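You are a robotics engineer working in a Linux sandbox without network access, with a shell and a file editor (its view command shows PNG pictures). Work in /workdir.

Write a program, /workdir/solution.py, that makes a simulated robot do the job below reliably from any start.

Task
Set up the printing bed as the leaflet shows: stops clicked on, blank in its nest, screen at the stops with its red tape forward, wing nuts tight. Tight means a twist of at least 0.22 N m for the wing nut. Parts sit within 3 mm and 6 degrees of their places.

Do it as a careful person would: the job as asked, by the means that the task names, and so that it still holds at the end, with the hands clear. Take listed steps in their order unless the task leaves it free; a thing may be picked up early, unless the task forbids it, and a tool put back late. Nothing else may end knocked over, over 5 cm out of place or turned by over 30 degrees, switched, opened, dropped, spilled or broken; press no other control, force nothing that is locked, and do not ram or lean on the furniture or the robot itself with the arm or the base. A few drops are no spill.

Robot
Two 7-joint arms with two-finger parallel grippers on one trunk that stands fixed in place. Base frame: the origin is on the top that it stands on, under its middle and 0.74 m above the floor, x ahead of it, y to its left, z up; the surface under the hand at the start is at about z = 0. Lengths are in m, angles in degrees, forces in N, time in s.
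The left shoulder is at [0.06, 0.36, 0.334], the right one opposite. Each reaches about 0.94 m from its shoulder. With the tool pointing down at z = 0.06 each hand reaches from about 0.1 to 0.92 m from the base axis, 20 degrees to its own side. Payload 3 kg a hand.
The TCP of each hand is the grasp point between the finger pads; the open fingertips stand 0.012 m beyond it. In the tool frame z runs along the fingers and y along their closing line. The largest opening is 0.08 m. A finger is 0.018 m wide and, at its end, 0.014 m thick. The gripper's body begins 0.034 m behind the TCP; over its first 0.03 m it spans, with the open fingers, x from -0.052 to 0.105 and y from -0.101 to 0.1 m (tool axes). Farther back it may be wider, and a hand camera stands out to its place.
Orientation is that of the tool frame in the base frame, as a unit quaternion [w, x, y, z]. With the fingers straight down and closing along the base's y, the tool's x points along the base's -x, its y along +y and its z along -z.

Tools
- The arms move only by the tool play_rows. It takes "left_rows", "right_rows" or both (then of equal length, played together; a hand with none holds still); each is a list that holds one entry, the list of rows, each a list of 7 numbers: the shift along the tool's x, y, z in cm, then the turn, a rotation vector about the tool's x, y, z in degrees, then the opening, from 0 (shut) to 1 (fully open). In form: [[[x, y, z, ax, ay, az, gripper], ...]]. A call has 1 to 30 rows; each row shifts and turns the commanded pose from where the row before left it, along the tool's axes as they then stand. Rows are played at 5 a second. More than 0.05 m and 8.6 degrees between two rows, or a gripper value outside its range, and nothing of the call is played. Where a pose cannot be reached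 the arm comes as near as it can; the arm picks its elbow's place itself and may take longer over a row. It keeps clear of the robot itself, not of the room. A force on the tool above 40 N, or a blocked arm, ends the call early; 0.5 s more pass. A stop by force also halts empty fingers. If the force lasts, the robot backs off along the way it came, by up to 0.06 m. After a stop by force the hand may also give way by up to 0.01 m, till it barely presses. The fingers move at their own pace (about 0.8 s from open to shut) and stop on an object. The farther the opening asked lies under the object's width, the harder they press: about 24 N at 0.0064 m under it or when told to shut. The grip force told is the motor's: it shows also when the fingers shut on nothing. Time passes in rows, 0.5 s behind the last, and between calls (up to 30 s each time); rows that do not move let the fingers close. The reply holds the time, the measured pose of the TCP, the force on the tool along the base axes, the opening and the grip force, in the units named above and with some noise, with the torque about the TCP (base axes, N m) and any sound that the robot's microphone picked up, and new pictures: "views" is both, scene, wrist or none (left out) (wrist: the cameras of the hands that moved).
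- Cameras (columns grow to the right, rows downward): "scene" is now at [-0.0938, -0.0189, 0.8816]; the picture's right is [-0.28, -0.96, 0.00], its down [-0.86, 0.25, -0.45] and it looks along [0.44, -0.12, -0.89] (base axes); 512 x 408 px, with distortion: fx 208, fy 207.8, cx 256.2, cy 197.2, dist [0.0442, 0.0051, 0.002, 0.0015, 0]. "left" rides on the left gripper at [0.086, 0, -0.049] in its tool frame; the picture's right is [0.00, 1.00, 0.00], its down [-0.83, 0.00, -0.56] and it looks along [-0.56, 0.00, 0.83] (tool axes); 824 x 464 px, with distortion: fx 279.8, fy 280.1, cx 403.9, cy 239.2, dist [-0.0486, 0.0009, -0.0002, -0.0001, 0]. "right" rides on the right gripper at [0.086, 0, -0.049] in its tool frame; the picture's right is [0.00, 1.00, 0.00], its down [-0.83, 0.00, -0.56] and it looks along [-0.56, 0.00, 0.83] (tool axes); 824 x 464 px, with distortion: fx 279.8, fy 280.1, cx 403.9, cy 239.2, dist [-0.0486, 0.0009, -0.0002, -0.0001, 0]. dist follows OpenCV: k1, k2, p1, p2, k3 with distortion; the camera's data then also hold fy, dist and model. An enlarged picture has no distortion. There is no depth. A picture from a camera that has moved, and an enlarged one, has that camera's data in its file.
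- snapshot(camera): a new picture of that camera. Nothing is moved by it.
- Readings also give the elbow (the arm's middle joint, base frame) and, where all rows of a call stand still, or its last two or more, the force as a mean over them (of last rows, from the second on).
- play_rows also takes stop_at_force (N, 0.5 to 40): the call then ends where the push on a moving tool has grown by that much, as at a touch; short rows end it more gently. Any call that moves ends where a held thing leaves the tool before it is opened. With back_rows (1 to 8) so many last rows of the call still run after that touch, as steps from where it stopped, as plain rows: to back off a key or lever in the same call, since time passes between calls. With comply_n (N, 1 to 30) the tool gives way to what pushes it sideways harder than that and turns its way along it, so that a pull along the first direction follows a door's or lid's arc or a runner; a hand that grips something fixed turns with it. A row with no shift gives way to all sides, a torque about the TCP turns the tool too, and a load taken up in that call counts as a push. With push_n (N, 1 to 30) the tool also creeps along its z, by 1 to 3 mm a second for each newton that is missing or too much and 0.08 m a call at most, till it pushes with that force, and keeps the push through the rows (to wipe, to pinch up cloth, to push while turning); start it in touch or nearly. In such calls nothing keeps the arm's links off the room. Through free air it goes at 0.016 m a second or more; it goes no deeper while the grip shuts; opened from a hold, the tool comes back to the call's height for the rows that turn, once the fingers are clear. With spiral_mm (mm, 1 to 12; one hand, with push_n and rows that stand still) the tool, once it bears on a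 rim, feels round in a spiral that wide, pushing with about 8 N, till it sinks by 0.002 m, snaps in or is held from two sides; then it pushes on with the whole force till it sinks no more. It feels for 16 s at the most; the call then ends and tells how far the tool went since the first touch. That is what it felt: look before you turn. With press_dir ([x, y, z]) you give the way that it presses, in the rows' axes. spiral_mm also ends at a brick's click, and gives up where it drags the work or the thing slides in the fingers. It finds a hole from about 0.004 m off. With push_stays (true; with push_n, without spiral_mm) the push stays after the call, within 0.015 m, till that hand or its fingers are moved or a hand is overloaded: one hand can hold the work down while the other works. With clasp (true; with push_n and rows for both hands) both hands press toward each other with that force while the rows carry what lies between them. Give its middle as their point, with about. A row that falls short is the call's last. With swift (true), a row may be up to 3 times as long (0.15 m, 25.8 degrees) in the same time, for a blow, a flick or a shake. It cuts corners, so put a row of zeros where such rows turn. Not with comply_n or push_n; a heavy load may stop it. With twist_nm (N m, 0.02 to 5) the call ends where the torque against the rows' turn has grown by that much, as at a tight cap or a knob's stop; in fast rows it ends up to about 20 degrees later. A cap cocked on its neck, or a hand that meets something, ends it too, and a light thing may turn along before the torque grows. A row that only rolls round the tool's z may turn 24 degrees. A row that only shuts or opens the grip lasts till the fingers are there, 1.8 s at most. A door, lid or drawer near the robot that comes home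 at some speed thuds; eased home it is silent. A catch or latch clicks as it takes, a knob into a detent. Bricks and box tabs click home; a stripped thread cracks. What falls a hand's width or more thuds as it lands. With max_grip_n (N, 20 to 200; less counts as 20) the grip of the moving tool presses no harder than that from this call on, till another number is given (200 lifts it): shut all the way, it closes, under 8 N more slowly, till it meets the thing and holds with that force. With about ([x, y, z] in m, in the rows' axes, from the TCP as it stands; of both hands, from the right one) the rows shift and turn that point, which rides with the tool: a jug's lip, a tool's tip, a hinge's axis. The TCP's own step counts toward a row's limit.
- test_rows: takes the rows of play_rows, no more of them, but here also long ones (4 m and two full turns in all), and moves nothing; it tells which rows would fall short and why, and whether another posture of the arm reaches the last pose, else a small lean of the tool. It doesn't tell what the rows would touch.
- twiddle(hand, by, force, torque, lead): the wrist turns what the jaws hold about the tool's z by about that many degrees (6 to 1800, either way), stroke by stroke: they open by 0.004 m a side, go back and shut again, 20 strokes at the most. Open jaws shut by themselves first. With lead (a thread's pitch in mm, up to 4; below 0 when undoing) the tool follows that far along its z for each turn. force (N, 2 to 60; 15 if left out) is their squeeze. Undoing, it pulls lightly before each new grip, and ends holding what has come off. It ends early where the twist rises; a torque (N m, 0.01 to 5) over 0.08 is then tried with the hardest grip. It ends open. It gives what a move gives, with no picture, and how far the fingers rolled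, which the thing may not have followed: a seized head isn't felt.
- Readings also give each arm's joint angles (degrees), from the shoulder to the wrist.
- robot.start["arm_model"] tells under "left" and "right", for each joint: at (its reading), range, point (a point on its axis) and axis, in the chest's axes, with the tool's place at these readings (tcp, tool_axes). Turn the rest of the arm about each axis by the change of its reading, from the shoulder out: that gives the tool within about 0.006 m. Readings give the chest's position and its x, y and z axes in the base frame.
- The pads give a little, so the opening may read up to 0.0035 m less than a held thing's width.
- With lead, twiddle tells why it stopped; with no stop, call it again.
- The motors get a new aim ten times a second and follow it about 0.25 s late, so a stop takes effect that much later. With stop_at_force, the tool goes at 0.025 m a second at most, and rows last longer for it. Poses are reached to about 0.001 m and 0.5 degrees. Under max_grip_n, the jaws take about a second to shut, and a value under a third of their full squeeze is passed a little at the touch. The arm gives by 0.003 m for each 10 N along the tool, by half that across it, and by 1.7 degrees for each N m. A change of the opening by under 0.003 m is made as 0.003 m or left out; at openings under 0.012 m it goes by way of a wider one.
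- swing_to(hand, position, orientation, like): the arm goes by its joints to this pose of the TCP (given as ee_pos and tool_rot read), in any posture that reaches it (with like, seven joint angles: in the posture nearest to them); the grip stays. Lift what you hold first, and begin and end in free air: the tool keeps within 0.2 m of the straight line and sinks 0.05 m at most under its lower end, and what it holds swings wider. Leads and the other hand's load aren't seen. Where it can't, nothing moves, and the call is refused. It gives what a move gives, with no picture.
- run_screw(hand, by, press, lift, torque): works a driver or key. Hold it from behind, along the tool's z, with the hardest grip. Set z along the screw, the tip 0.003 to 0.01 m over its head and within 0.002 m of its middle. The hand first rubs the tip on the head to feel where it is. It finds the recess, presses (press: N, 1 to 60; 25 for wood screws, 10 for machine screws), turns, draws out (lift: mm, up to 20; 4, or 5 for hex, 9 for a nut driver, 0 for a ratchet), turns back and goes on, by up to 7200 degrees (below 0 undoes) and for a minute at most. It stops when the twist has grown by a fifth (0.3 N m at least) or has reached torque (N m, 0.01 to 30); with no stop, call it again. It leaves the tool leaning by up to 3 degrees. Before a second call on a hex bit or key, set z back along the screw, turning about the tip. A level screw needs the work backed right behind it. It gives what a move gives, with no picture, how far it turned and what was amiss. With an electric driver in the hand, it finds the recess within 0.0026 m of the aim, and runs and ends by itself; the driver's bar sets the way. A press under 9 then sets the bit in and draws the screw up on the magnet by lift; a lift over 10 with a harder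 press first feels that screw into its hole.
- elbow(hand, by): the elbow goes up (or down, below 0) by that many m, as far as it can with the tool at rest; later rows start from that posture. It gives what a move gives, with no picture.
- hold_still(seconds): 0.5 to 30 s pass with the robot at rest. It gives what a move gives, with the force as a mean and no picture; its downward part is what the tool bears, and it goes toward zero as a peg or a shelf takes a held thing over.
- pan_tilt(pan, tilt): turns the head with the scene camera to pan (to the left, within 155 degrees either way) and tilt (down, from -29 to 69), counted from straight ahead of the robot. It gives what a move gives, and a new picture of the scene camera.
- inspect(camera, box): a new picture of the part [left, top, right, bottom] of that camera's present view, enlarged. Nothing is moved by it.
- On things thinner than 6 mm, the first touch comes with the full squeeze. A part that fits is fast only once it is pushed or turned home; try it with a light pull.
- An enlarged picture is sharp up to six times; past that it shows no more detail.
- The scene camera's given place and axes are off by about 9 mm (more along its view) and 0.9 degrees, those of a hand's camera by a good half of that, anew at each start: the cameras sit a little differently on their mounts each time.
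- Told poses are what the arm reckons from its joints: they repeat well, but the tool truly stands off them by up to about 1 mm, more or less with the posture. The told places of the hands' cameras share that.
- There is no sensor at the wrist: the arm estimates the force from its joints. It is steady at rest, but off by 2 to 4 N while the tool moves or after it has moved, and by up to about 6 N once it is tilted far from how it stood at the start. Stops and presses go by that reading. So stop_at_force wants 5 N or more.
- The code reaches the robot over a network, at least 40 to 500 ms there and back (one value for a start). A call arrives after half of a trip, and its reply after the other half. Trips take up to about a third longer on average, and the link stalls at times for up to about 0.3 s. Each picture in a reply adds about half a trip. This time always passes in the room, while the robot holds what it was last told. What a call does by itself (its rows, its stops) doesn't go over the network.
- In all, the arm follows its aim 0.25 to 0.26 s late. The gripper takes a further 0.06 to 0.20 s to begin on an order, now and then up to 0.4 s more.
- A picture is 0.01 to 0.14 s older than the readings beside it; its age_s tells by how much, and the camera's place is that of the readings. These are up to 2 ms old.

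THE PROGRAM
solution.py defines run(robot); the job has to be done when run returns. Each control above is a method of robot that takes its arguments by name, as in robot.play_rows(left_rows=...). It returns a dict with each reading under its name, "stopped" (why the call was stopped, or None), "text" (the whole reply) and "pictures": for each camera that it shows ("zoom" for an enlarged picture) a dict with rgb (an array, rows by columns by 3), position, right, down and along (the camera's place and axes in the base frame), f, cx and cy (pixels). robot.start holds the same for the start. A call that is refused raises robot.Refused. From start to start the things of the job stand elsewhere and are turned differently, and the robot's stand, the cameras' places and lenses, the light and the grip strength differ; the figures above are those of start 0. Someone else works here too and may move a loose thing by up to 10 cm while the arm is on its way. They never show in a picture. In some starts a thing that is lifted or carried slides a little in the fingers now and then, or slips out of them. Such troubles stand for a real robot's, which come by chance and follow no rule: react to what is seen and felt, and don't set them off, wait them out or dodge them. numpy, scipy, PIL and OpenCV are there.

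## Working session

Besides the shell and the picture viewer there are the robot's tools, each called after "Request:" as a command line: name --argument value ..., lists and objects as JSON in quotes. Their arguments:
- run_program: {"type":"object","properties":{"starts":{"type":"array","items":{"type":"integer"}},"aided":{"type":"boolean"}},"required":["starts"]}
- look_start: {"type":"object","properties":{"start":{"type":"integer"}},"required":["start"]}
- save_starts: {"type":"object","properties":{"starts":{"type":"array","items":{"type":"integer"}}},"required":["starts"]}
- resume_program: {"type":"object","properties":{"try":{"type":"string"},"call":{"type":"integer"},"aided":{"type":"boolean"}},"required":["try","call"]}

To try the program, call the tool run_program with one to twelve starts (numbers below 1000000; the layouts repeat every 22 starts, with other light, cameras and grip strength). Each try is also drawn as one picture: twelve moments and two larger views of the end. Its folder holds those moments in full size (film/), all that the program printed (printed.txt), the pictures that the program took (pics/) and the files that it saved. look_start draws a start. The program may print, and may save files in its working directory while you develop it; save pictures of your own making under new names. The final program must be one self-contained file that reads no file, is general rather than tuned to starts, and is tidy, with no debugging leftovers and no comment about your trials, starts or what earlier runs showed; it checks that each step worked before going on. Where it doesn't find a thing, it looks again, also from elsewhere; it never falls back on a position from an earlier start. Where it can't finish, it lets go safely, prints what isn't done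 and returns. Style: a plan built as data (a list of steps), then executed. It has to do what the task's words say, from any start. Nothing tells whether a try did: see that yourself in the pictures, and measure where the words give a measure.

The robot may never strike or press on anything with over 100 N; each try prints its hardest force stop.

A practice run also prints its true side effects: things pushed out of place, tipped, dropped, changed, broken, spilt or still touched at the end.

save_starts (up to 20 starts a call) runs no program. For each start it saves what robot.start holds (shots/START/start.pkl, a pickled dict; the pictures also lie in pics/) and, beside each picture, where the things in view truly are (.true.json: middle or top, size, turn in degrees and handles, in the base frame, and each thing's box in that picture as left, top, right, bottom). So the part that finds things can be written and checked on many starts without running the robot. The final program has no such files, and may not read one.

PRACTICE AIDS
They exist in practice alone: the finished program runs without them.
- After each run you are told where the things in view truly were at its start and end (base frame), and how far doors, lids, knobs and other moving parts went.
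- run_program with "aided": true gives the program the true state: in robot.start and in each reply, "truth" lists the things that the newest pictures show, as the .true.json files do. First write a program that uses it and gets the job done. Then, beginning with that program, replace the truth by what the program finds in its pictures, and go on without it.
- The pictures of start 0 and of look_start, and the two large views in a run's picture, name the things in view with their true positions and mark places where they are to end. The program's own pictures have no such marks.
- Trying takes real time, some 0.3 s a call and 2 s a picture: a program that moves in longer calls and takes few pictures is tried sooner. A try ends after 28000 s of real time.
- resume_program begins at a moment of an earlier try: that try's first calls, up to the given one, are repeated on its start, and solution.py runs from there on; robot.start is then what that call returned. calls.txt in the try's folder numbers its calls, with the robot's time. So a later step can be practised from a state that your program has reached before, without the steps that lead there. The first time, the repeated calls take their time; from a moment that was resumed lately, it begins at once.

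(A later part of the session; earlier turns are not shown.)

Request:
run_program --starts '[65,66,67,68,69,70,71,72,73,74,75,76]' --aided true

```text
start 65: the program ran to its end; ended at 1144 s after 788 calls; force stops 0; side effects: none; picture: runs/039_start65/film.png
truly, at the start (base frame, m): printing bed middle [0.391, -0.039, 0.037], turned -9.0 degrees; sign blank middle [0.247, 0.231, 0.015], turned -79.0 degrees; printing screen middle [0.369, -0.383, 0.01], turned 179.0 degrees; clamp strap middle [0.467, 0.399, 0.005], turned -14.0 degrees; clamp strap middle [0.505, 0.141, 0.005], turned -46.0 degrees; register stop middle [0.452, 0.225, 0.01], turned -75.0 degrees; register stop middle [0.434, 0.155, 0.01], turned 147.0 degrees; register stop middle [0.392, 0.31, 0.01], turned 57.0 degrees; wing nut middle [0.256, -0.237, 0.008], turned -74.0 degrees; wing nut middle [0.327, -0.245, 0.008], turned 67.0 degrees; printing leaflet middle [0.669, 0.003, 0.133], turned -87.0 degrees; reflective tape roll middle [0.62, -0.45, 0.013], turned 180.0 degrees; reflective tape roll middle [0.7, -0.38, 0.013], turned 180.0 degrees; reflective tape roll middle [0.61, -0.57, 0.013], turned 180.0 degrees
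truly, at the end (base frame, m): printing bed middle [0.39, -0.04, 0.037], turned -9.0 degrees; printing screen middle [0.388, -0.052, 0.038], turned -9.0 degrees; clamp strap middle [0.341, 0.035, 0.053], turned -9.0 degrees; clamp strap middle [0.46, 0.015, 0.053], turned -10.0 degrees; register stop middle [0.317, -0.116, 0.031], turned -115.0 degrees; register stop middle [0.285, -0.035, 0.031], turned 139.0 degrees; register stop middle [0.435, -0.135, 0.031], turned 45.0 degrees; wing nut middle [0.46, 0.016, 0.068], turned -170.0 degrees; wing nut middle [0.341, 0.035, 0.068], turned -162.0 degrees
END real 2106

start 66: the program ran to its end; ended at 1315 s after 782 calls; force stops 1, the hardest at 40 N; side effects: none; picture: runs/039_start66/film.png
truly, at the start (base frame, m): printing bed middle [0.355, -0.13, 0.037], turned -90.0 degrees; sign blank middle [0.248, 0.138, 0.015], turned -63.0 degrees; printing screen middle [0.423, -0.454, 0.01], turned -95.0 degrees; clamp strap middle [0.163, -0.073, 0.005], turned -144.0 degrees; clamp strap middle [0.477, 0.141, 0.005], turned -77.0 degrees; register stop middle [0.221, 0.015, 0.01], turned -12.0 degrees; register stop middle [0.355, 0.099, 0.01], turned 99.0 degrees; register stop middle [0.482, 0.203, 0.01], turned -82.0 degrees; wing nut middle [0.202, -0.206, 0.008], turned -52.0 degrees; wing nut middle [0.298, -0.373, 0.008], turned 17.0 degrees; printing leaflet middle [0.655, -0.19, 0.133], turned -88.0 degrees; reflective tape roll middle [0.62, -0.55, 0.013], turned -180.0 degrees; reflective tape roll middle [0.7, -0.48, 0.013], turned -180.0 degrees; reflective tape roll middle [0.72, -0.6, 0.013], turned -180.0 degrees; reflective tape roll middle [0.61, -0.67, 0.013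], turned -180.0 degrees
truly, at the end (base frame, m): printing bed middle [0.355, -0.13, 0.037], turned -90.0 degrees; sign blank middle [0.429, 0.31, 0.028], turned 0.0 degrees; printing screen middle [0.423, -0.454, 0.01], turned -95.0 degrees; clamp strap middle [0.163, -0.073, 0.005], turned -144.0 degrees; clamp strap middle [0.477, 0.141, 0.005], turned -77.0 degrees; register stop middle [0.268, -0.19, 0.031], turned -11.0 degrees; register stop middle [0.268, -0.07, 0.031], turned 115.0 degrees; register stop middle [0.343, -0.025, 0.031], turned -51.0 degrees; wing nut middle [0.202, -0.206, 0.008], turned -52.0 degrees; wing nut middle [0.298, -0.373, 0.008], turned 17.0 degrees
first front stop: the stop is not where it was
blank: the right hand has lost its hold
blank: the right hand was held up
blank: the right hand was held up
blank: the right hand was held up
blank: the right hand was held up
blank: the right hand has lost its hold
blank: no hand reaches the blank where it seems to lie
blank: no hand reaches the blank where it seems to lie
blank: no hand reaches the blank where it seems to lie
blank: the blank is not where it was
blank: the blank is not where it was
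blank: the blank is not where it was
blank: the blank is not where it was
blank: the blank is not where it was
stopping: no hand can take the blank where it lies
not done: blank, screen, first strap, second strap, first wing nut, second wing nut
END real 2287

start 67: the program ran to its end; ended at 1102 s after 910 calls; force stops 0; side effects: none; picture: runs/039_start67/film.png
truly, at the start (base frame, m): printing bed middle [0.355, -0.13, 0.037], turned -90.0 degrees; sign blank middle [0.251, 0.137, 0.015], turned -76.0 degrees; printing screen middle [0.438, -0.439, 0.01], turned -121.0 degrees; clamp strap middle [0.376, 0.178, 0.005], turned 131.0 degrees; clamp strap middle [0.281, 0.255, 0.005], turned -22.0 degrees; register stop middle [0.436, 0.087, 0.01], turned 101.0 degrees; register stop middle [0.381, 0.1, 0.01], turned -50.0 degrees; register stop middle [0.464, 0.184, 0.01], turned -105.0 degrees; wing nut middle [0.263, -0.373, 0.008], turned 89.0 degrees; printing leaflet middle [0.642, -0.016, 0.133], turned -80.0 degrees; reflective tape roll middle [0.62, -0.55, 0.013], turned -180.0 degrees; reflective tape roll middle [0.7, -0.48, 0.013], turned -180.0 degrees; reflective tape roll middle [0.61, -0.67, 0.013], turned -180.0 degrees; reflective tape roll middle [0.72, -0.6, 0.013], turned -180.0 degrees
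truly, at the end (base frame, m): printing bed middle [0.354, -0.131, 0.037], turned -91.0 degrees; printing screen middle [0.342, -0.132, 0.038], turned -91.0 degrees; clamp strap middle [0.42, -0.071, 0.053], turned -90.0 degrees; clamp strap middle [0.419, -0.191, 0.053], turned -91.0 degrees; register stop middle [0.268, -0.07, 0.031], turned -21.0 degrees; register stop middle [0.343, -0.026, 0.031], turned -113.0 degrees; register stop middle [0.266, -0.19, 0.031], turned 162.0 degrees; wing nut middle [0.42, -0.071, 0.068], turned 107.0 degrees; wing nut middle [0.419, -0.191, 0.068], turned 107.0 degrees
second front stop: the stop is not where it was
blank: the right hand has lost its hold
second wing nut: the right hand has lost its hold
second wing nut: the wing nut does not show on its stud
END real 2132

start 68: the program ran to its end; ended at 1064 s after 837 calls; force stops 1, the hardest at 40 N; side effects: none; picture: runs/039_start68/film.png
truly, at the start (base frame, m): printing bed middle [0.334, -0.082, 0.037], turned 10.0 degrees; sign blank middle [0.257, 0.128, 0.015], turned -115.0 degrees; printing screen middle [0.394, -0.406, 0.01], turned 83.0 degrees; clamp strap middle [0.44, 0.137, 0.005], turned 17.0 degrees; clamp strap middle [0.526, 0.092, 0.005], turned -33.0 degrees; register stop middle [0.364, 0.082, 0.01], turned -88.0 degrees; register stop middle [0.373, 0.125, 0.01], turned -72.0 degrees; register stop middle [0.5, 0.262, 0.01], turned 144.0 degrees; wing nut middle [0.258, -0.298, 0.008], turned 109.0 degrees; wing nut middle [0.183, -0.356, 0.008], turned -7.0 degrees; printing leaflet middle [0.679, -0.08, 0.133], turned -90.0 degrees; reflective tape roll middle [0.62, -0.5, 0.013], turned -180.0 degrees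; reflective tape roll middle [0.7, -0.43, 0.013], turned -180.0 degrees
truly, at the end (base frame, m): printing bed middle [0.334, -0.081, 0.037], turned 9.0 degrees; printing screen middle [0.336, -0.092, 0.038], turned 9.0 degrees; clamp strap middle [0.264, -0.025, 0.053], turned 9.0 degrees; clamp strap middle [0.383, -0.005, 0.053], turned 10.0 degrees; register stop middle [0.289, -0.176, 0.031], turned -169.0 degrees; register stop middle [0.407, -0.156, 0.031], turned 118.0 degrees; register stop middle [0.233, -0.109, 0.031], turned 32.0 degrees; wing nut middle [0.264, -0.025, 0.068], turned -148.0 degrees; wing nut middle [0.383, -0.006, 0.068], turned -149.0 degrees
second wing nut: the wing nut lies otherwise than it seemed
second wing nut: the wing nut lies otherwise than it seemed
END real 2052

start 69: the program ran to its end; ended at 1300 s after 924 calls; force stops 0; side effects: none; picture: runs/039_start69/film.png
truly, at the start (base frame, m): printing bed middle [0.355, -0.13, 0.037], turned -90.0 degrees; sign blank middle [0.283, 0.164, 0.015], turned -88.0 degrees; printing screen middle [0.44, -0.422, 0.01], turned -177.0 degrees; clamp strap middle [0.132, -0.036, 0.005], turned 149.0 degrees; clamp strap middle [0.506, 0.07, 0.005], turned 84.0 degrees; register stop middle [0.32, 0.07, 0.01], turned 177.0 degrees; register stop middle [0.274, 0.049, 0.01], turned -151.0 degrees; register stop middle [0.442, 0.107, 0.01], turned 165.0 degrees; wing nut middle [0.296, -0.363, 0.008], turned -3.0 degrees; wing nut middle [0.226, -0.49, 0.008], turned 141.0 degrees; printing leaflet middle [0.681, -0.096, 0.133], turned -90.0 degrees; reflective tape roll middle [0.62, -0.55, 0.013], turned -180.0 degrees
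truly, at the end (base frame, m): printing bed middle [0.354, -0.131, 0.037], turned -90.0 degrees; printing screen middle [0.342, -0.131, 0.038], turned -90.0 degrees; clamp strap middle [0.419, -0.191, 0.053], turned -91.0 degrees; clamp strap middle [0.42, -0.07, 0.053], turned -91.0 degrees; register stop middle [0.267, -0.07, 0.031], turned 174.0 degrees; register stop middle [0.267, -0.19, 0.031], turned -120.0 degrees; register stop middle [0.342, -0.026, 0.031], turned 109.0 degrees; wing nut middle [0.42, -0.071, 0.068], turned 145.0 degrees; wing nut middle [0.42, -0.191, 0.068], turned -168.0 degrees
second front stop: the stop lies otherwise than it seemed
second front stop: the stop lies otherwise than it seemed
blank: the right hand has lost its hold
screen: the screen lies otherwise than it seemed
END real 2289

start 70: the program ran to its end; ended at 1139 s after 854 calls; force stops 0; side effects: none; picture: runs/039_start70/film.png
truly, at the start (base frame, m): printing bed middle [0.361, -0.112, 0.037], turned 86.0 degrees; sign blank middle [0.268, 0.155, 0.015], turned -105.0 degrees; printing screen middle [0.455, -0.428, 0.01], turned -82.0 degrees; clamp strap middle [0.101, 0.059, 0.005], turned 28.0 degrees; clamp strap middle [0.519, 0.058, 0.005], turned -173.0 degrees; register stop middle [0.343, 0.065, 0.01], turned 165.0 degrees; register stop middle [0.455, 0.108, 0.01], turned 148.0 degrees; register stop middle [0.349, 0.105, 0.01], turned -38.0 degrees; wing nut middle [0.225, -0.384, 0.008], turned -60.0 degrees; wing nut middle [0.316, -0.339, 0.008], turned 100.0 degrees; printing leaflet middle [0.677, -0.127, 0.133], turned -90.0 degrees; reflective tape roll middle [0.62, -0.55, 0.013], turned -180.0 degrees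; reflective tape roll middle [0.7, -0.48, 0.013], turned -180.0 degrees
truly, at the end (base frame, m): printing bed middle [0.361, -0.111, 0.037], turned 86.0 degrees; printing screen middle [0.373, -0.113, 0.038], turned 87.0 degrees; clamp strap middle [0.299, -0.047, 0.053], turned 86.0 degrees; clamp strap middle [0.291, -0.167, 0.053], turned 86.0 degrees; register stop middle [0.451, -0.057, 0.031], turned 161.0 degrees; register stop middle [0.366, -0.216, 0.031], turned 154.0 degrees; register stop middle [0.443, -0.177, 0.031], turned -101.0 degrees; wing nut middle [0.298, -0.047, 0.068], turned 161.0 degrees; wing nut middle [0.291, -0.167, 0.068], turned 161.0 degrees
side stop: the stop is not where it was
END real 2146

start 71: the program ran to its end; ended at 1583 s after 999 calls; force stops 0; side effects: none; picture: runs/039_start71/film.png
truly, at the start (base frame, m): printing bed middle [0.325, 0.493, 0.037], turned 166.0 degrees; sign blank middle [0.303, 0.774, 0.015], turned -101.0 degrees; printing screen middle [0.444, 0.101, 0.01], turned -106.0 degrees; clamp strap middle [0.42, 0.775, 0.005], turned 80.0 degrees; clamp strap middle [0.52, 0.742, 0.005], turned 53.0 degrees; register stop middle [0.439, 0.663, 0.01], turned -50.0 degrees; register stop middle [0.418, 0.706, 0.01], turned -108.0 degrees; register stop middle [0.339, 0.868, 0.01], turned 111.0 degrees; wing nut middle [0.28, 0.323, 0.008], turned 92.0 degrees; wing nut middle [0.316, 0.212, 0.008], turned 132.0 degrees; reflective tape roll middle [0.62, 0.05, 0.013], turned 180.0 degrees; reflective tape roll middle [0.61, -0.07, 0.013], turned 180.0 degrees; reflective tape roll middle [0.7, 0.12, 0.013], turned 180.0 degrees; reflective tape roll middle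 [0.72, 0.0, 0.013], turned 180.0 degrees; reflective tape roll middle [0.71, -0.12, 0.013], turned 180.0 degrees
truly, at the end (base frame, m): printing bed middle [0.348, 0.503, 0.037], turned 167.0 degrees; printing screen middle [0.35, 0.514, 0.038], turned 167.0 degrees; clamp strap middle [0.391, 0.425, 0.053], turned 167.0 degrees; clamp strap middle [0.275, 0.452, 0.053], turned 167.0 degrees; register stop middle [0.308, 0.601, 0.031], turned -64.0 degrees; register stop middle [0.425, 0.574, 0.031], turned -121.0 degrees; register stop middle [0.452, 0.492, 0.031], turned 99.0 degrees; wing nut middle [0.274, 0.452, 0.068], turned 162.0 degrees; wing nut middle [0.391, 0.426, 0.068], turned 100.0 degrees
blank: the left hand has lost its hold
blank: the left hand has lost its hold
second wing nut: the place cannot be reached from high above
second wing nut: the wing nut lies otherwise than it seemed
second wing nut: the left hand has lost its hold
second wing nut: the left hand has lost its hold
END real 2493

start 72: the program ran to its end; ended at 1004 s after 793 calls; force stops 0; side effects: none; picture: runs/039_start72/film.png
truly, at the start (base frame, m): printing bed middle [0.414, -0.137, 0.037], turned -1.0 degrees; sign blank middle [0.264, 0.113, 0.015], turned -88.0 degrees; printing screen middle [0.404, -0.405, 0.01], turned 45.0 degrees; clamp strap middle [0.17, 0.093, 0.005], turned 149.0 degrees; clamp strap middle [0.519, 0.189, 0.005], turned -74.0 degrees; register stop middle [0.261, 0.005, 0.01], turned 31.0 degrees; register stop middle [0.368, 0.049, 0.01], turned -116.0 degrees; register stop middle [0.424, 0.263, 0.01], turned -55.0 degrees; wing nut middle [0.153, -0.231, 0.008], turned 146.0 degrees; printing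 leaflet middle [0.679, -0.13, 0.133], turned -90.0 degrees; reflective tape roll middle [0.62, -0.55, 0.013], turned -180.0 degrees; reflective tape roll middle [0.7, -0.48, 0.013], turned -180.0 degrees
truly, at the end (base frame, m): printing bed middle [0.412, -0.136, 0.037], turned -2.0 degrees; printing screen middle [0.413, -0.148, 0.038], turned -2.0 degrees; clamp strap middle [0.474, -0.072, 0.053], turned -2.0 degrees; clamp strap middle [0.354, -0.069, 0.053], turned -1.0 degrees; register stop middle [0.35, -0.221, 0.031], turned -1.0 degrees; register stop middle [0.307, -0.145, 0.031], turned -116.0 degrees; register stop middle [0.47, -0.224, 0.031], turned -146.0 degrees; wing nut middle [0.354, -0.069, 0.068], turned 161.0 degrees; wing nut middle [0.474, -0.072, 0.068], turned -138.0 degrees
side stop: the stop is not where it was
END real 1960

start 73: the program ran to its end; ended at 1202 s after 949 calls; force stops 0; side effects: none; picture: runs/039_start73/film.png
truly, at the start (base frame, m): printing bed middle [0.428, -0.174, 0.037], turned -75.0 degrees; sign blank middle [0.238, 0.145, 0.015], turned -87.0 degrees; printing screen middle [0.392, -0.522, 0.01], turned -56.0 degrees; clamp strap middle [0.391, 0.312, 0.005], turned 157.0 degrees; clamp strap middle [0.48, 0.075, 0.005], turned -144.0 degrees; register stop middle [0.308, 0.026, 0.01], turned -159.0 degrees; register stop middle [0.232, 0.05, 0.01], turned -164.0 degrees; register stop middle [0.458, 0.158, 0.01], turned -117.0 degrees; wing nut middle [0.222, -0.263, 0.008], turned -50.0 degrees; printing leaflet middle [0.679, -0.13, 0.133], turned -90.0 degrees; reflective tape roll middle [0.62, -0.55, 0.013], turned -180.0 degrees; reflective tape roll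 middle [0.61, -0.67, 0.013], turned -180.0 degrees; reflective tape roll middle [0.7, -0.48, 0.013], turned -180.0 degrees
truly, at the end (base frame, m): printing bed middle [0.426, -0.175, 0.037], turned -75.0 degrees; printing screen middle [0.414, -0.178, 0.038], turned -75.0 degrees; clamp strap middle [0.506, -0.217, 0.053], turned -76.0 degrees; clamp strap middle [0.475, -0.101, 0.053], turned -76.0 degrees; register stop middle [0.327, -0.139, 0.031], turned 155.0 degrees; register stop middle [0.358, -0.255, 0.031], turned -126.0 degrees; register stop middle [0.388, -0.077, 0.031], turned -130.0 degrees; wing nut middle [0.475, -0.101, 0.068], turned 123.0 degrees; wing nut middle [0.505, -0.217, 0.068], turned -55.0 degrees
second wing nut: the wing nut lies otherwise than it seemed
second wing nut: the right hand has lost its hold
second wing nut: the right hand has lost its hold
second wing nut: the wing nut is not where it was
END real 2286

start 74: the program ran to its end; ended at 1193 s after 924 calls; force stops 1, the hardest at 40 N; side effects: none; picture: runs/039_start74/film.png
truly, at the start (base frame, m): printing bed middle [0.308, -0.117, 0.037], turned -169.0 degrees; sign blank middle [0.268, 0.155, 0.015], turned -113.0 degrees; printing screen middle [0.457, -0.447, 0.01], turned -63.0 degrees; clamp strap middle [0.492, 0.072, 0.005], turned 107.0 degrees; clamp strap middle [0.152, 0.061, 0.005], turned -85.0 degrees; register stop middle [0.497, -0.064, 0.01], turned -177.0 degrees; register stop middle [0.347, 0.068, 0.01], turned 115.0 degrees; register stop middle [0.478, 0.123, 0.01], turned 31.0 degrees; wing nut middle [0.285, -0.307, 0.008], turned -163.0 degrees; wing nut middle [0.41, -0.297, 0.008], turned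 -88.0 degrees; printing leaflet middle [0.679, -0.13, 0.133], turned -90.0 degrees; reflective tape roll middle [0.62, -0.55, 0.013], turned 180.0 degrees; reflective tape roll middle [0.7, -0.48, 0.013], turned 180.0 degrees; reflective tape roll middle [0.61, -0.67, 0.013], turned 180.0 degrees; reflective tape roll middle [0.72, -0.6, 0.013], turned 180.0 degrees
truly, at the end (base frame, m): printing bed middle [0.303, -0.115, 0.037], turned -170.0 degrees; printing screen middle [0.3, -0.103, 0.038], turned -170.0 degrees; clamp strap middle [0.373, -0.17, 0.053], turned -170.0 degrees; clamp strap middle [0.255, -0.191, 0.053], turned -170.0 degrees; register stop middle [0.404, -0.086, 0.031], turned 124.0 degrees; register stop middle [0.229, -0.04, 0.031], turned 64.0 degrees; register stop middle [0.347, -0.02, 0.031], turned 41.0 degrees; wing nut middle [0.373, -0.17, 0.068], turned -113.0 degrees; wing nut middle [0.255, -0.191, 0.068], turned 72.0 degrees
first wing nut: the left hand has lost its hold
first wing nut: the left hand has lost its hold
first wing nut: the left hand has lost its hold
second wing nut: the wing nut is not where it was
END real 2284

start 75: the program ran to its end; ended at 1359 s after 928 calls; force stops 0; side effects: none; picture: runs/039_start75/film.png
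truly, at the start (base frame, m): printing bed middle [0.401, -0.149, 0.037], turned 174.0 degrees; sign blank middle [0.256, 0.142, 0.015], turned -87.0 degrees; printing screen middle [0.387, -0.452, 0.01], turned -77.0 degrees; clamp strap middle [0.417, 0.272, 0.005], turned 14.0 degrees; clamp strap middle [0.494, 0.054, 0.005], turned 113.0 degrees; register stop middle [0.315, 0.085, 0.01], turned -137.0 degrees; register stop middle [0.408, 0.072, 0.01], turned -84.0 degrees; wing nut middle [0.184, -0.267, 0.008], turned 120.0 degrees; wing nut middle [0.123, -0.252, 0.008], turned -106.0 degrees; printing leaflet middle [0.672, -0.087, 0.133], turned -88.0 degrees; reflective tape roll middle [0.62, -0.55, 0.013], turned -180.0 degrees; reflective tape roll middle [0.61, -0.67, 0.013], turned -180.0 degrees; reflective tape roll middle [0.7, -0.48, 0.013], turned -180.0 degrees; reflective tape roll middle [0.72, -0.6, 0.013], turned -180.0 degrees
truly, at the end (base frame, m): printing bed middle [0.399, -0.149, 0.037], turned 173.0 degrees; printing screen middle [0.399, -0.137, 0.038], turned 173.0 degrees; clamp strap middle [0.331, -0.207, 0.053], turned 173.0 degrees; clamp strap middle [0.45, -0.222, 0.053], turned 173.0 degrees; register stop middle [0.35, -0.055, 0.031], turned -144.0 degrees; register stop middle [0.469, -0.07, 0.031], turned -121.0 degrees; register stop middle [0.504, -0.15, 0.031], turned 90.0 degrees; wing nut middle [0.45, -0.222, 0.068], turned -69.0 degrees; wing nut middle [0.331, -0.207, 0.068], turned -168.0 degrees
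first wing nut: the left hand was held up
first wing nut: the left hand has lost its hold
first wing nut: the left hand has lost its hold
first wing nut: the wing nut lies otherwise than it seemed
second wing nut: the left hand would fall short
second wing nut: the wing nut lies otherwise than it seemed
END real 2371

start 76: the program ran to its end; ended at 1075 s after 823 calls; force stops 0; side effects: none; picture: runs/039_start76/film.png
truly, at the start (base frame, m): printing bed middle [0.382, -0.036, 0.037], turned -171.0 degrees; sign blank middle [0.258, 0.249, 0.015], turned -86.0 degrees; printing screen middle [0.441, -0.338, 0.01], turned -20.0 degrees; clamp strap middle [0.124, 0.213, 0.005], turned -53.0 degrees; clamp strap middle [0.502, 0.236, 0.005], turned -162.0 degrees; register stop middle [0.407, 0.166, 0.01], turned 27.0 degrees; register stop middle [0.446, 0.259, 0.01], turned 71.0 degrees; register stop middle [0.438, 0.355, 0.01], turned 87.0 degrees; wing nut middle [0.098, -0.22, 0.008], turned 18.0 degrees; wing nut middle [0.24, -0.265, 0.008], turned 62.0 degrees; printing leaflet middle [0.68, -0.032, 0.133], turned -90.0 degrees; reflective tape roll middle [0.62, -0.45, 0.013], turned 180.0 degrees; reflective tape roll middle [0.7, -0.38, 0.013], turned 180.0 degrees
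truly, at the end (base frame, m): printing bed middle [0.383, -0.035, 0.037], turned -171.0 degrees; printing screen middle [0.382, -0.023, 0.038], turned -171.0 degrees; clamp strap middle [0.335, -0.109, 0.053], turned -171.0 degrees; clamp strap middle [0.453, -0.09, 0.053], turned -172.0 degrees; register stop middle [0.485, -0.006, 0.031], turned -54.0 degrees; register stop middle [0.429, 0.06, 0.031], turned 13.0 degrees; register stop middle [0.31, 0.042, 0.031], turned -117.0 degrees; wing nut middle [0.334, -0.109, 0.068], turned 174.0 degrees; wing nut middle [0.453, -0.09, 0.068], turned -148.0 degrees
screen: the screen is not where it was
second wing nut: the wing nut lies otherwise than it seemed
END real 2042
```

```bash
cd /workdir; ls; ls runs | tail -20; wc -l src/*.py; cat runs/039_start66/printed.txt | head -80
```

```text
__pycache__
build.sh
dbuild.sh
dev
mont.py
pics
runs
shots
solution.py
src
start0
036_start58
036_start59
036_start60
036_start61
036_start62
036_start63
037_start50
038_start50
039_start65
039_start66
039_start67
039_start68
039_start69
039_start70
039_start71
039_start72
039_start73
039_start74
039_start75
039_start76
   179 src/10_geometry.py
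    54 src/20_parts.py
   179 src/25_kinds.py
    38 src/27_steps.py
   122 src/30_view.py
    54 src/35_fit.py
   211 src/36_find.py
   259 src/40_arm.py
   136 src/50_plan.py
   253 src/60_crew.py
   296 src/70_hands.py
   283 src/80_job.py
    15 src/90_main.py
  2079 total
first front stop: the stop is not where it was
blank: the right hand has lost its hold
blank: the right hand was held up
blank: the right hand was held up
blank: the right hand was held up
blank: the right hand was held up
blank: the right hand has lost its hold
blank: no hand reaches the blank where it seems to lie
blank: no hand reaches the blank where it seems to lie
blank: no hand reaches the blank where it seems to lie
blank: the blank is not where it was
blank: the blank is not where it was
blank: the blank is not where it was
blank: the blank is not where it was
blank: the blank is not where it was
stopping: no hand can take the blank where it lies
not done: blank, screen, first strap, second strap, first wing nut, second wing nut
END real 2287
```

```bash
cd /workdir; cat src/10_geometry.py src/20_parts.py src/25_kinds.py src/27_steps.py
```

```text
"""Sets up the printing bed: three stops, the blank, the screen, two straps and two wing nuts.

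The hand cameras find each part by its colour and fix its pose by fitting its known shape to the edges in the picture.
PLAN lists the steps. For each one a hand takes a part (setting it down once more if it lies badly for its seat),
lines it up over the seat by sight, leads it in by feel and finishes the step: a stop is pressed till it clicks, a
wing nut is turned till it is tight, and any other part is checked by sight. After a setback the step starts afresh
from what is then seen.
"""
import contextlib
import functools
import itertools
import operator
from typing import NamedTuple

import cv2
import numpy as np
from scipy import ndimage
from scipy.spatial import ConvexHull
from scipy.spatial.transform import Rotation

MM = 0.001
X, Y, Z = np.eye(3)


# ---------------------------------------------------------------- poses and solids

def shift(x=0.0, y=0.0, z=0.0):
    pose = np.eye(4)
    pose[:3, 3] = x, y, z
    return pose


def turn(axis, degrees):
    pose = np.eye(4)
    pose[:3, :3] = Rotation.from_rotvec(np.radians(degrees) * np.asarray(axis)).as_matrix()
    return pose


def nudge(step):
    """The pose made of a shift (m) and a rotation vector (rad)."""
    pose = shift(*step[:3])
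    pose[:3, :3] = Rotation.from_rotvec(step[3:]).as_matrix()
    return pose


def step_of(pose):
    return np.r_[pose[:3, 3], Rotation.from_matrix(pose[:3, :3]).as_rotvec()]


def inverse(pose):
    return np.linalg.inv(pose)


def moved(pose, points):
    return np.asarray(points, float) @ pose[:3, :3].T + pose[:3, 3]


def flat(x, y, yaw, z=0.0):
    return shift(x, y, z) @ turn(Z, yaw)


def yaw_of(pose):
    return float(np.degrees(np.arctan2(-pose[0, 1], pose[1, 1])))


def apart(a, b):
    """Distance (m) and angle (degrees) between two poses."""
    step = step_of(inverse(a) @ b)
    return np.linalg.norm(step[:3]), np.degrees(np.linalg.norm(step[3:]))


def angle_between(a, b):
    return float(np.degrees(np.arccos(np.clip(np.dot(a, b), -1, 1))))


def tool_at(point, yaw, pitch=0.0):
    """Fingers down; a positive pitch leans the hand so that its camera rises."""
    return flat(point[0], point[1], yaw, point[2]) @ turn(Y, 180 + pitch)


def raised(pose, height):
    return shift(z=height) @ pose


class Solid:
    """A convex body, given by its corners in mm. Of a plain one only the outline shows."""

    def __init__(self, corners, plain=False):
        points = np.asarray(corners, float) * MM
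        hull = ConvexHull(points)
        self.corners = points[hull.vertices]
        self.planes = np.unique(hull.equations.round(7), axis=0)
        edges = []
        for face, (triangle, others) in enumerate(zip(hull.simplices, hull.neighbors)):
            for k, other in enumerate(others):
                first, second = hull.equations[face, :3], hull.equations[other, :3]
                if face < other and first @ second < 0.9999:
                    edges.append([*points[np.delete(triangle, k)], first, second])
        self.edges = np.array(edges)
        self.creases = ((self.edges[:, 2] * self.edges[:, 3]).sum(1) < 0.8) & (not plain)

    def hides(self, points, eye):
        start = points @ self.planes[:, :3].T + self.planes[:, 3] + 0.03 * MM
        rate = (eye - points) @ self.planes[:, :3].T
        cut = -start / np.where(np.abs(rate) < 1e-12, 1e-12, rate)
        enter = np.where(rate <= -1e-12, cut, 0).max(1)
        leave = np.where(rate > -1e-12, cut, 1).min(1)
        return np.maximum(enter, 0) < np.minimum(leave, 1)


def box(x0, x1, y0, y1, z0, z1, plain=False):
    return Solid(list(itertools.product((x0, x1), (y0, y1), (z0, z1))), plain)


def circle(x, y, z, radius, sides=32):
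    a = np.arange(sides) * 2 * np.pi / sides
    return np.c_[x + radius * np.cos(a), y + radius * np.sin(a), np.full(sides, z)]


def post(x, y, radius, z0, z1, chamfer=0.0):
    rings = [(z0, radius), (z1 - chamfer, radius), (z1, radius - chamfer)]
    return Solid(np.vstack([circle(x, y, z, r) for z, r in rings]), plain=chamfer > 0)


def oblong(x0, x1, y0, y1, z):
    return [(x0, y0, z), (x1, y0, z), (x1, y1, z), (x0, y1, z)]


def rim(corners, normal):
    """Edges of a closed line (mm) that is drawn on a face with this normal."""
    points = np.asarray(corners, float) * MM
    normals = np.tile(np.asarray(normal, float), (len(points), 1))
    return np.stack([points, np.roll(points, 1, 0), normals, normals], 1)


class Shape:
    """Convex solids and lines on their faces."""

    def __init__(self, solids, rims=()):
        self.solids, self.rims = list(solids), list(rims)
        self.corners = np.vstack([s.corners for s in solids])
        self.edges = np.concatenate([s.edges for s in solids] + list(rims))
        self.drawn = np.concatenate([s.creases for s in solids] + [np.ones(len(r), bool) for r in rims])

    def joined(self, other, pose):
        """This shape with another one on it."""
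        solids = [Solid(moved(pose, s.corners) / MM, not s.creases.any()) for s in other.solids]
        rims = [np.concatenate([moved(pose, r[:, :2]), r[:, 2:] @ pose[:3, :3].T], 1) for r in other.rims]
        return Shape(self.solids + solids, self.rims + rims)

    def marked(self, line):
        """This shape with nothing drawn but the given line."""
        shape = Shape(self.solids, [line])
        shape.edges, shape.drawn = line, np.ones(len(line), bool)
        return shape

    def hides(self, points, eye):
        return np.any([s.hides(points, eye) for s in self.solids], 0)

    def holds(self, points, depth):
        """Which points lie this deep within it."""
        return np.any([(points @ s.planes[:, :3].T + s.planes[:, 3]).max(1) < -depth for s in self.solids], 0)

    def outline(self, eye, spacing):
        """Points on the edges that show from the eye, and the edges' directions there."""
        start, end, first, second = self.edges.transpose(1, 0, 2)
        front = ((eye - start) * first).sum(1) > 0, ((eye - start) * second).sum(1) > 0
        seen = (front[0] != front[1]) | (front[0] & self.drawn)
        if not seen.any():
            return np.zeros((0, 3)), np.zeros((0, 3))
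        start, along = start[seen], (end - start)[seen]
        length = np.linalg.norm(along, axis=1)
        ends = np.cumsum(length)
        marks = np.arange(spacing / 2, ends[-1], spacing)
        edge = np.searchsorted(ends, marks)
        share = 1 - (ends[edge] - marks) / length[edge]
        points = start[edge] + along[edge] * share[:, None]
        free = ~self.hides(points, eye)
        return points[free], (along / length[:, None])[edge][free]


# ---------------------------------------------------------------- the parts (mm)
# The bed's frame: origin on the bench under the nest's middle, the rail toward +y.

PLATE, PADS, RAIL, PIN_TOP, STUD_TOP = 21.0, 27.8, 47.0, 35.0, 74.0
PINS = [(-104.6, 0.0), (-60.0, -74.6), (60.0, -74.6)]
STUDS = [(-60.0, 78.1), (60.0, 78.1)]
HEEL, BLOCK = 21.0, 12.0
SIDES = (-1, 1)

BED = Shape(
    [box(-138.9, 138.9, -92.4, 115.7, 0, PLATE, plain=True), box(-109.8, 109.8, 66, 110.7, PLATE, RAIL - 0.4)]
    + [box(a * 60.85, a * 63.8, -31.3, 31.3, PLATE, PLATE + 2.45, plain=True) for a in SIDES]
    + [box(a * 20.1, a * 60.85, b * 28.3, b * 31.3, PLATE, PLATE + 2.45, plain=True) for a in SIDES for b in SIDES]
    + [box(a * 79.2, a * 92.8, b * 49.2, b * 62.8, PLATE, PADS - 0.2, plain=True) for a in SIDES for b in SIDES]
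    + [post(x, y, 3, PLATE, PIN_TOP - 0.5, chamfer=1) for x, y in PINS]
    + [post(x, y, 3, RAIL, STUD_TOP - 0.8, chamfer=1) for x, y in STUDS]
    + [post(x, y + HEEL, 3, RAIL, RAIL + 10.5, chamfer=1) for x, y in STUDS])

STOP = Shape([post(0, 0, 9, -10, 10)], [rim(circle(0, 0, 10 * a, 3.2), a * Z) for a in SIDES])

BLANK = Shape([box(-59.9, 59.9, -27.4, 27.4, -2.4, 2.4)])

WOOD = Shape([box(-50, 50, -22, 22, -BLOCK, 0)])
PATCH = Shape([box(-20, 20, -20, 20, 0, 22)])

TAPE = np.array(list(itertools.product(range(-21, 22, 3), (-61, -56, -51), [10]))) * MM
SCREEN = Shape([box(-95, 95, a * 47, a * 65, -10, 10) for a in SIDES]
               + [box(a * 77, a * 95, -47, 47, -10, 10) for a in SIDES]
               + [box(-80, 80, -50, 50, -9.9, -9.2, plain=True)],
               [rim(oblong(-69, 69, -38.5, 38.5, -9.2), Z), rim(oblong(-25, 25, -64, -48, 10), Z)[::2]])

HEEL_HOLE = rim(circle(0, HEEL, 5, 3.5), Z)
STRAP = Shape([Solid(np.vstack([circle(9 * a, 27 * b, 5 * c, 3, 16)
                                for a in SIDES for b in SIDES for c in SIDES]), plain=True)],
              [rim(circle(0, 0, 5, 3.5), Z), HEEL_HOLE])
STRAP_HEEL = STRAP.marked(HEEL_HOLE)

# A wing nut's frame: origin in the middle of its seat, z up the bore, the wings along y.
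WING = [(6.5, 2.1), (17.6, 8.4), (17.6, 17.8), (16.8, 19.7), (14.8, 20.6), (10.9, 20.6), (6.8, 11.6)]
NUT = Shape([post(0, 0, 7.5, 0, 12)]
            + [Solid([(1.9 * b, a * y, z) for y, z in WING for b in SIDES]) for a in SIDES],
            [rim(circle(0, 0, 12, 3.4), Z), rim(circle(0, 0, 0, 3.4), -Z)])


def hand_shape(opening):
    """Fingers, body, side box and camera in the tool frame, for an opening in m."""
    gap = opening / MM / 2
    fingers = [box(-9, 9, a * gap, a * (gap + 14), -9, 12) for a in SIDES]
    knuckles = [box(-10, 10, a * (gap + 8), a * (gap + 25), -34, -9) for a in SIDES]
    return Shape(fingers + knuckles + [
        box(-20, 20, -101, 101, -60, -34), box(-28, 28, -104, 104, -110, -60),
        box(-52, -25, -22, 22, -85, -46), box(80, 106, -16, 16, -85, -50), box(25, 113, -16, 16, -105, -63)])


# ---------------------------------------------------------------- how the parts lie, look and are held

def at(x, y, z):
    return shift(x * MM, y * MM, z * MM)


class Grasp(NamedTuple):
    """The tool's pose over a resting part, the width held, the opening on the way there, the pitch to set it down at.

    Its use is to "fit" the part to the bed, to "right" it, to "tip" it onto its side or to "shunt" it elsewhere.
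    Before the jaws shut the hand sinks on by `dip`, so that the fingertips touch the support.
    """
    tool: np.ndarray
    width: float
    gape: float
    use: str
    pitch: float
    cost: float
    dip: float


def pinches(x, y, tips, yaws, pitches, width, spare, use, flip=0, cost=0.0, back=0):
    """Grasps whose lowest finger corner stands `tips` mm high, over the point x, y or `back` mm short of it.

    With `tips` at 0 they feel for the support. The hand's pitch changes by `flip` before the part is set down.
    """
    grasps, (tips, dip) = [], (tips, 0) if tips else (1.5, 2.5)
    for yaw, pitch in itertools.product(yaws, pitches):
        sine, cosine = np.sin(np.radians(pitch)), np.cos(np.radians(pitch))
        ahead = (12 * sine - 9 * np.sign(pitch) * cosine) * min(1.0, abs(pitch) / 45) + back * np.sign(pitch)
        centre = np.array([ahead, 0, tips + 12 * cosine + 9 * abs(sine)]) * MM
        tool = at(x, y, 0) @ turn(Z, yaw) @ tool_at(centre, 0, pitch)
        grasps.append(Grasp(tool, width * MM, (width + spare) * MM, use, pitch + flip,
                            cost + abs(pitch) / 30, dip * MM))
    return grasps


def resting(shape, pose):
    """The pose, shifted so that the shape stands on the level with its middle over the origin."""
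    corners = moved(pose, shape.corners)
    low, high = corners.min(0), corners.max(0)
    return shift(*-(low + high)[:2] / 2, -low[2]) @ pose


class Lie(NamedTuple):
    """A way to rest: the part's pose on its support, the turn after which it looks the same, its grasps."""
    pose: np.ndarray
    period: float
    grasps: list


class Kind(NamedTuple):
    """`patch` is where its colour shows from above: half length, half width and height in mm.

    Its edges have to show with the quality `sure`.
    """
    name: str
    number: int
    shape: Shape
    colour: str
    patch: tuple
    sure: float
    lies: list

    @property
    def hops(self):
        """Shifts to fit it from, for a fit can catch on edges that run beside the right ones."""
        steps = [step for step in (-18, -9, 9, 18) if abs(step) < max(self.patch[:2]) / 2]
        return [np.eye(4), *(at(step, 0, 0) for step in steps), *(at(0, step, 0) for step in steps)]


ROUND = range(0, 360, 30)

BEDS = Kind("bed", 1, BED, "plate", (139, 104, 21), 0.35, [Lie(np.eye(4), 360, [])])

STANDING_STOP_SHUNTS = (pinches(0, 0, 3, ROUND, (0, -29, 45), 18, 20, "shunt")
                        + pinches(0, 0, 2, ROUND, [52], 18, 20, "shunt", cost=3, back=4))
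LYING_STOP_SHUNTS = (pinches(0, 0, 2, (0, 90, 180, 270), (0, -29, 45), 19, 20, "shunt")
                     + pinches(0, 0, 2, ROUND, (-29, 52), 26, 20, "shunt", cost=5, back=2))

STOPS = Kind("stop", 3, STOP, "orange", (9, 9, 12), 0.55, [
    Lie(at(0, 0, 10), 0, pinches(0, 0, 7.5, ROUND, [0], 18, 20, "fit")
        + pinches(0, 0, 6, ROUND, (-20, 22), 18, 20, "fit", cost=0.5) + STANDING_STOP_SHUNTS),
    Lie(at(0, 0, 8.3) @ turn(Y, 90), 180,
        pinches(0, 0, 1.5, (0, 180), [45], 18, 20, "right", flip=-73)
        + pinches(0, 0, 1.5, (0, 180), [-28], 18, 20, "right", flip=73) + LYING_STOP_SHUNTS)])

# A stop looks the same from both ends, but clicks only one way up. These lies are known, never seen.
STOP_ON_HEAD = Lie(at(0, 0, 10) @ turn(Y, 180), 0,
                   pinches(0, 0, 2, ROUND, [45], 18, 20, "tip", flip=-73)
                   + pinches(0, 0, 2, ROUND, [-28], 18, 20, "tip", flip=73) + STANDING_STOP_SHUNTS)
STOP_ON_SIDE = Lie(at(0, 0, 8.3) @ turn(Y, 90), 360,
                   pinches(0, 0, 1.5, [0], [45], 18, 20, "right", flip=-73)
                   + pinches(0, 0, 1.5, [180], [-28], 18, 20, "right", flip=73) + LYING_STOP_SHUNTS)

BLANKS = Kind("blank", 1, BLANK, "white", (60, 27.5, 5), 0.55, [
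    Lie(at(0, 0, 2.5), 180, pinches(0, 0, 1, (0, 180), [0], 55, 22, "fit")
        + pinches(0, 0, 0.5, (0, 180), (-15, 20), 55, 22, "fit", cost=2)
        + [grasp for x in (0, -24, 24, -48, 48) for spare, cost in ((22, abs(x) / 8), (9, abs(x) / 8 + 2))
           for grasp in pinches(x, 0, 0.5, (0, 180), (0, -20, 20, 40), 55, spare, "shunt", cost=cost)])])

SCREENS = Kind("screen", 1, SCREEN, "blue", (69, 38.5, 1), 0.5, [
    Lie(at(0, 0, 10), 180, pinches(0, -56, 3.5, (0, 180), (0, 15, 30), 18, 22, "fit")
        + pinches(0, -56, 3.5, (0, 180), [-15], 18, 22, "fit", cost=3)
        + [grasp for x, y in itertools.product((0, -30, 30), (-56, 56))
           for grasp in pinches(x, y, 3.5, (0, 180), (0, 25), 18, 22, "shunt", cost=abs(x) / 4)])])

STRAPS = Kind("strap", 2, STRAP, "black", (12, 30, 8), 0.5, [
    Lie(at(0, 0, 5), 180, pinches(0, 0, 2, (90, 270), (0, -15, 15, 30), 24, 22, "fit")
        + pinches(0, 0, 1.5, (90, 270), (0, -29, 45), 24, 22, "shunt")
        + pinches(0, 0, 2, (0, 180), (0, -29, 45), 60, 18, "shunt")),
    Lie(at(0, 0, 12) @ turn(Y, 90), 180,
        pinches(0, 0, 4, (0, 180), [40], 60, 18, "right", flip=-68)
        + pinches(0, 0, 4, (0, 180), [-25], 60, 18, "right", flip=68)
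        + pinches(0, 0, 8, (90, 270), (0, -29, 45), 10, 20, "shunt")
        + pinches(0, 0, 4, (0, 180), [0], 60, 18, "shunt"))])

NUT_SHUNTS = (pinches(2.5, 0, 0, (0, 180), (0, -15, 15, -29, 30, 45), 36, 20, "shunt")
              + pinches(-2, 0, 0, (90, 270), (0, -29, 20, 45), 20, 22, "shunt", cost=2)
              + pinches(0, 0, 0, (0, 90, 180, 270), [52], 36, 20, "shunt", cost=3)
              + pinches(0, 0, 0, range(15, 360, 30), (-29, 52), 36, 20, "shunt", cost=5.5)
              + pinches(0, 0, 0, ROUND, (-29, 52), 36, 20, "shunt", cost=5.5)
              + pinches(0, 0, 0, ROUND, [52], 36, 20, "shunt", cost=10, back=4))
LYING_NUT_GRASPS = (pinches(2.5, 0, 0, [0], [45], 36, 20, "right", flip=-72)
                    + pinches(2.5, 0, 0, [0], [38], 36, 20, "right", flip=-65)
                    + pinches(2.5, 0, 0, [180], [-27], 36, 20, "right", flip=70, cost=0.5) + NUT_SHUNTS)

NUTS = Kind("wing nut", 2, NUT, "metal", (12, 12, 9), 0.4, [
    Lie(np.eye(4), 180, pinches(0, 0, 3.5, (90, 270), [0], 15, 22, "fit")
        + pinches(0, 0, 2, (90, 270), (0, -29, 20, 45), 15, 22, "shunt")
        + pinches(0, 0, 4, (0, 180), (0, -29, 45), 36, 20, "shunt", cost=4)),
    *(Lie(resting(NUT, turn(Y, 90) @ turn(Z, roll)), 360, LYING_NUT_GRASPS) for roll in (0, -16, 16)),
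    Lie(resting(NUT, turn(Y, 122)), 360,
        pinches(3.5, 0, 0, [0], (10, 25, 45), 36, 20, "right", flip=-38)
        + pinches(3.5, 0, 0, [180], (-25, -10, 5), 36, 20, "right", flip=38) + NUT_SHUNTS),
    Lie(resting(NUT, turn(Y, 180)), 180,
        pinches(0, 0, 0, (0, 180), [45], 36, 20, "right", flip=-73)
        + pinches(0, 0, 0, (0, 180), [-28], 36, 20, "right", flip=73) + NUT_SHUNTS)])

PARTS = (SCREENS, BLANKS, STRAPS, STOPS, NUTS)


class Thing:
    """A part that rests somewhere; `frame` stands under it, and is level unless the part leans on something."""

    def __init__(self, kind, lie, frame, quality=0.0):
        self.kind, self.lie, self.frame, self.quality = kind, lie, frame, quality
        self.pose = frame @ lie.pose
        self.corners = moved(self.pose, kind.shape.corners)
        self.base = flat(*frame[:2, 3], yaw_of(frame), self.corners[:, 2].min())

    def is_on_bed(self):
        return self.base[2, 3] > (PLATE - 2) * MM

    def grasps(self):
        """Its lie's grasps; where it leans, also the same ones with a hand that does not lean along."""
        grasps = list(self.lie.grasps)
        if angle_between(self.frame[:3, 2], Z) > 4:
            upright = np.eye(4)
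            upright[:3, :3] = self.frame[:3, :3].T @ self.base[:3, :3]
            for grasp in self.lie.grasps:
                pivot = shift(*moved(grasp.tool, 6 * MM * Z))
                tool = pivot @ upright @ inverse(pivot) @ grasp.tool
                use = "shunt" if grasp.use == "fit" else grasp.use
                grasps.append(grasp._replace(tool=tool, use=use, cost=grasp.cost + 1))
        return grasps

    def snatches(self):
        """For a tight corner: pinches from every side and off its middle, with the jaws barely wider than it."""
        grasps = []
        for yaw, aside in itertools.product(range(0, 360, 15), (0, -6, 6, -12, 12, -22, 22)):
            corners = moved(inverse(self.base @ turn(Z, yaw)), self.corners) / MM
            low, high = corners.min(0), corners.max(0)
            x, y, _ = moved(turn(Z, yaw), (low + high) / 2 + aside * X)
            if (high - low)[1] < 70 and abs(aside) < (high - low)[0] / 2:
                grasps += pinches(x, y, 0, [yaw], (0, -25, 35, 52), (high - low)[1], 8, "shunt", cost=abs(aside))
        return [grasp._replace(tool=inverse(self.frame) @ self.base @ grasp.tool) for grasp in grasps]


# ---------------------------------------------------------------- the plan

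class Step(NamedTuple):
    """A part and its seat on the bed.

    `way_in` leads from where the part is lined up down into the seat, in mm from the seat.
    It counts as in when it has come within `slack` mm; the jaws then open to `release` mm.
    `turns` are the turns about its axis that leave it as good, and `finish` is what ends the step.
    """
    name: str
    kind: Kind
    seat: np.ndarray
    way_in: list
    slack: float
    release: float
    turns: tuple = (0,)
    finish: str = "confirm"


ONTO_PIN = [(0, 0, 18), (0, 0, 15.5), (0, 0, 2.5)]
INTO_NEST = [(0, 0, 8), (0, 0, 4), (0, 0, -0.5)]
UP_TO_STOPS = [(1.5, -2, 24), (1.5, -2, 16), (1.5, 0.7, 15.5), (1.5, 0.7, 8), (0.8, 0.2, 1), (0, 0, -1)]
OVER_STUD = [(0, 0, 32), (0, 0, 28), (0, 0, -0.5)]
ONTO_THREAD = [(0, 0, 22), (0, 0, 18), (0, 0, 7)]

PLAN = [
    Step("side stop", STOPS, at(*PINS[0], PLATE + 10), ONTO_PIN, 8, 34, ROUND, "click"),
    Step("first front stop", STOPS, at(*PINS[1], PLATE + 10), ONTO_PIN, 8, 34, ROUND, "click"),
    Step("second front stop", STOPS, at(*PINS[2], PLATE + 10), ONTO_PIN, 8, 34, ROUND, "click"),
    Step("blank", BLANKS, at(0, 0, PLATE + 2.5), INTO_NEST, 1.7, 68, (0, 180)),
    Step("screen", SCREENS, at(0, 0, PADS + 10), UP_TO_STOPS, 2.5, 34),
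    Step("first strap", STRAPS, at(*STUDS[0], RAIL + 5.5), OVER_STUD, 4, 40),
    Step("second strap", STRAPS, at(*STUDS[1], RAIL + 5.5), OVER_STUD, 4, 40),
    Step("first wing nut", NUTS, at(*STUDS[0], RAIL + 10.7), ONTO_THREAD, 10.5, 48, ROUND, "screw_down"),
    Step("second wing nut", NUTS, at(*STUDS[1], RAIL + 10.7), ONTO_THREAD, 10.5, 48, ROUND, "screw_down"),
]
```

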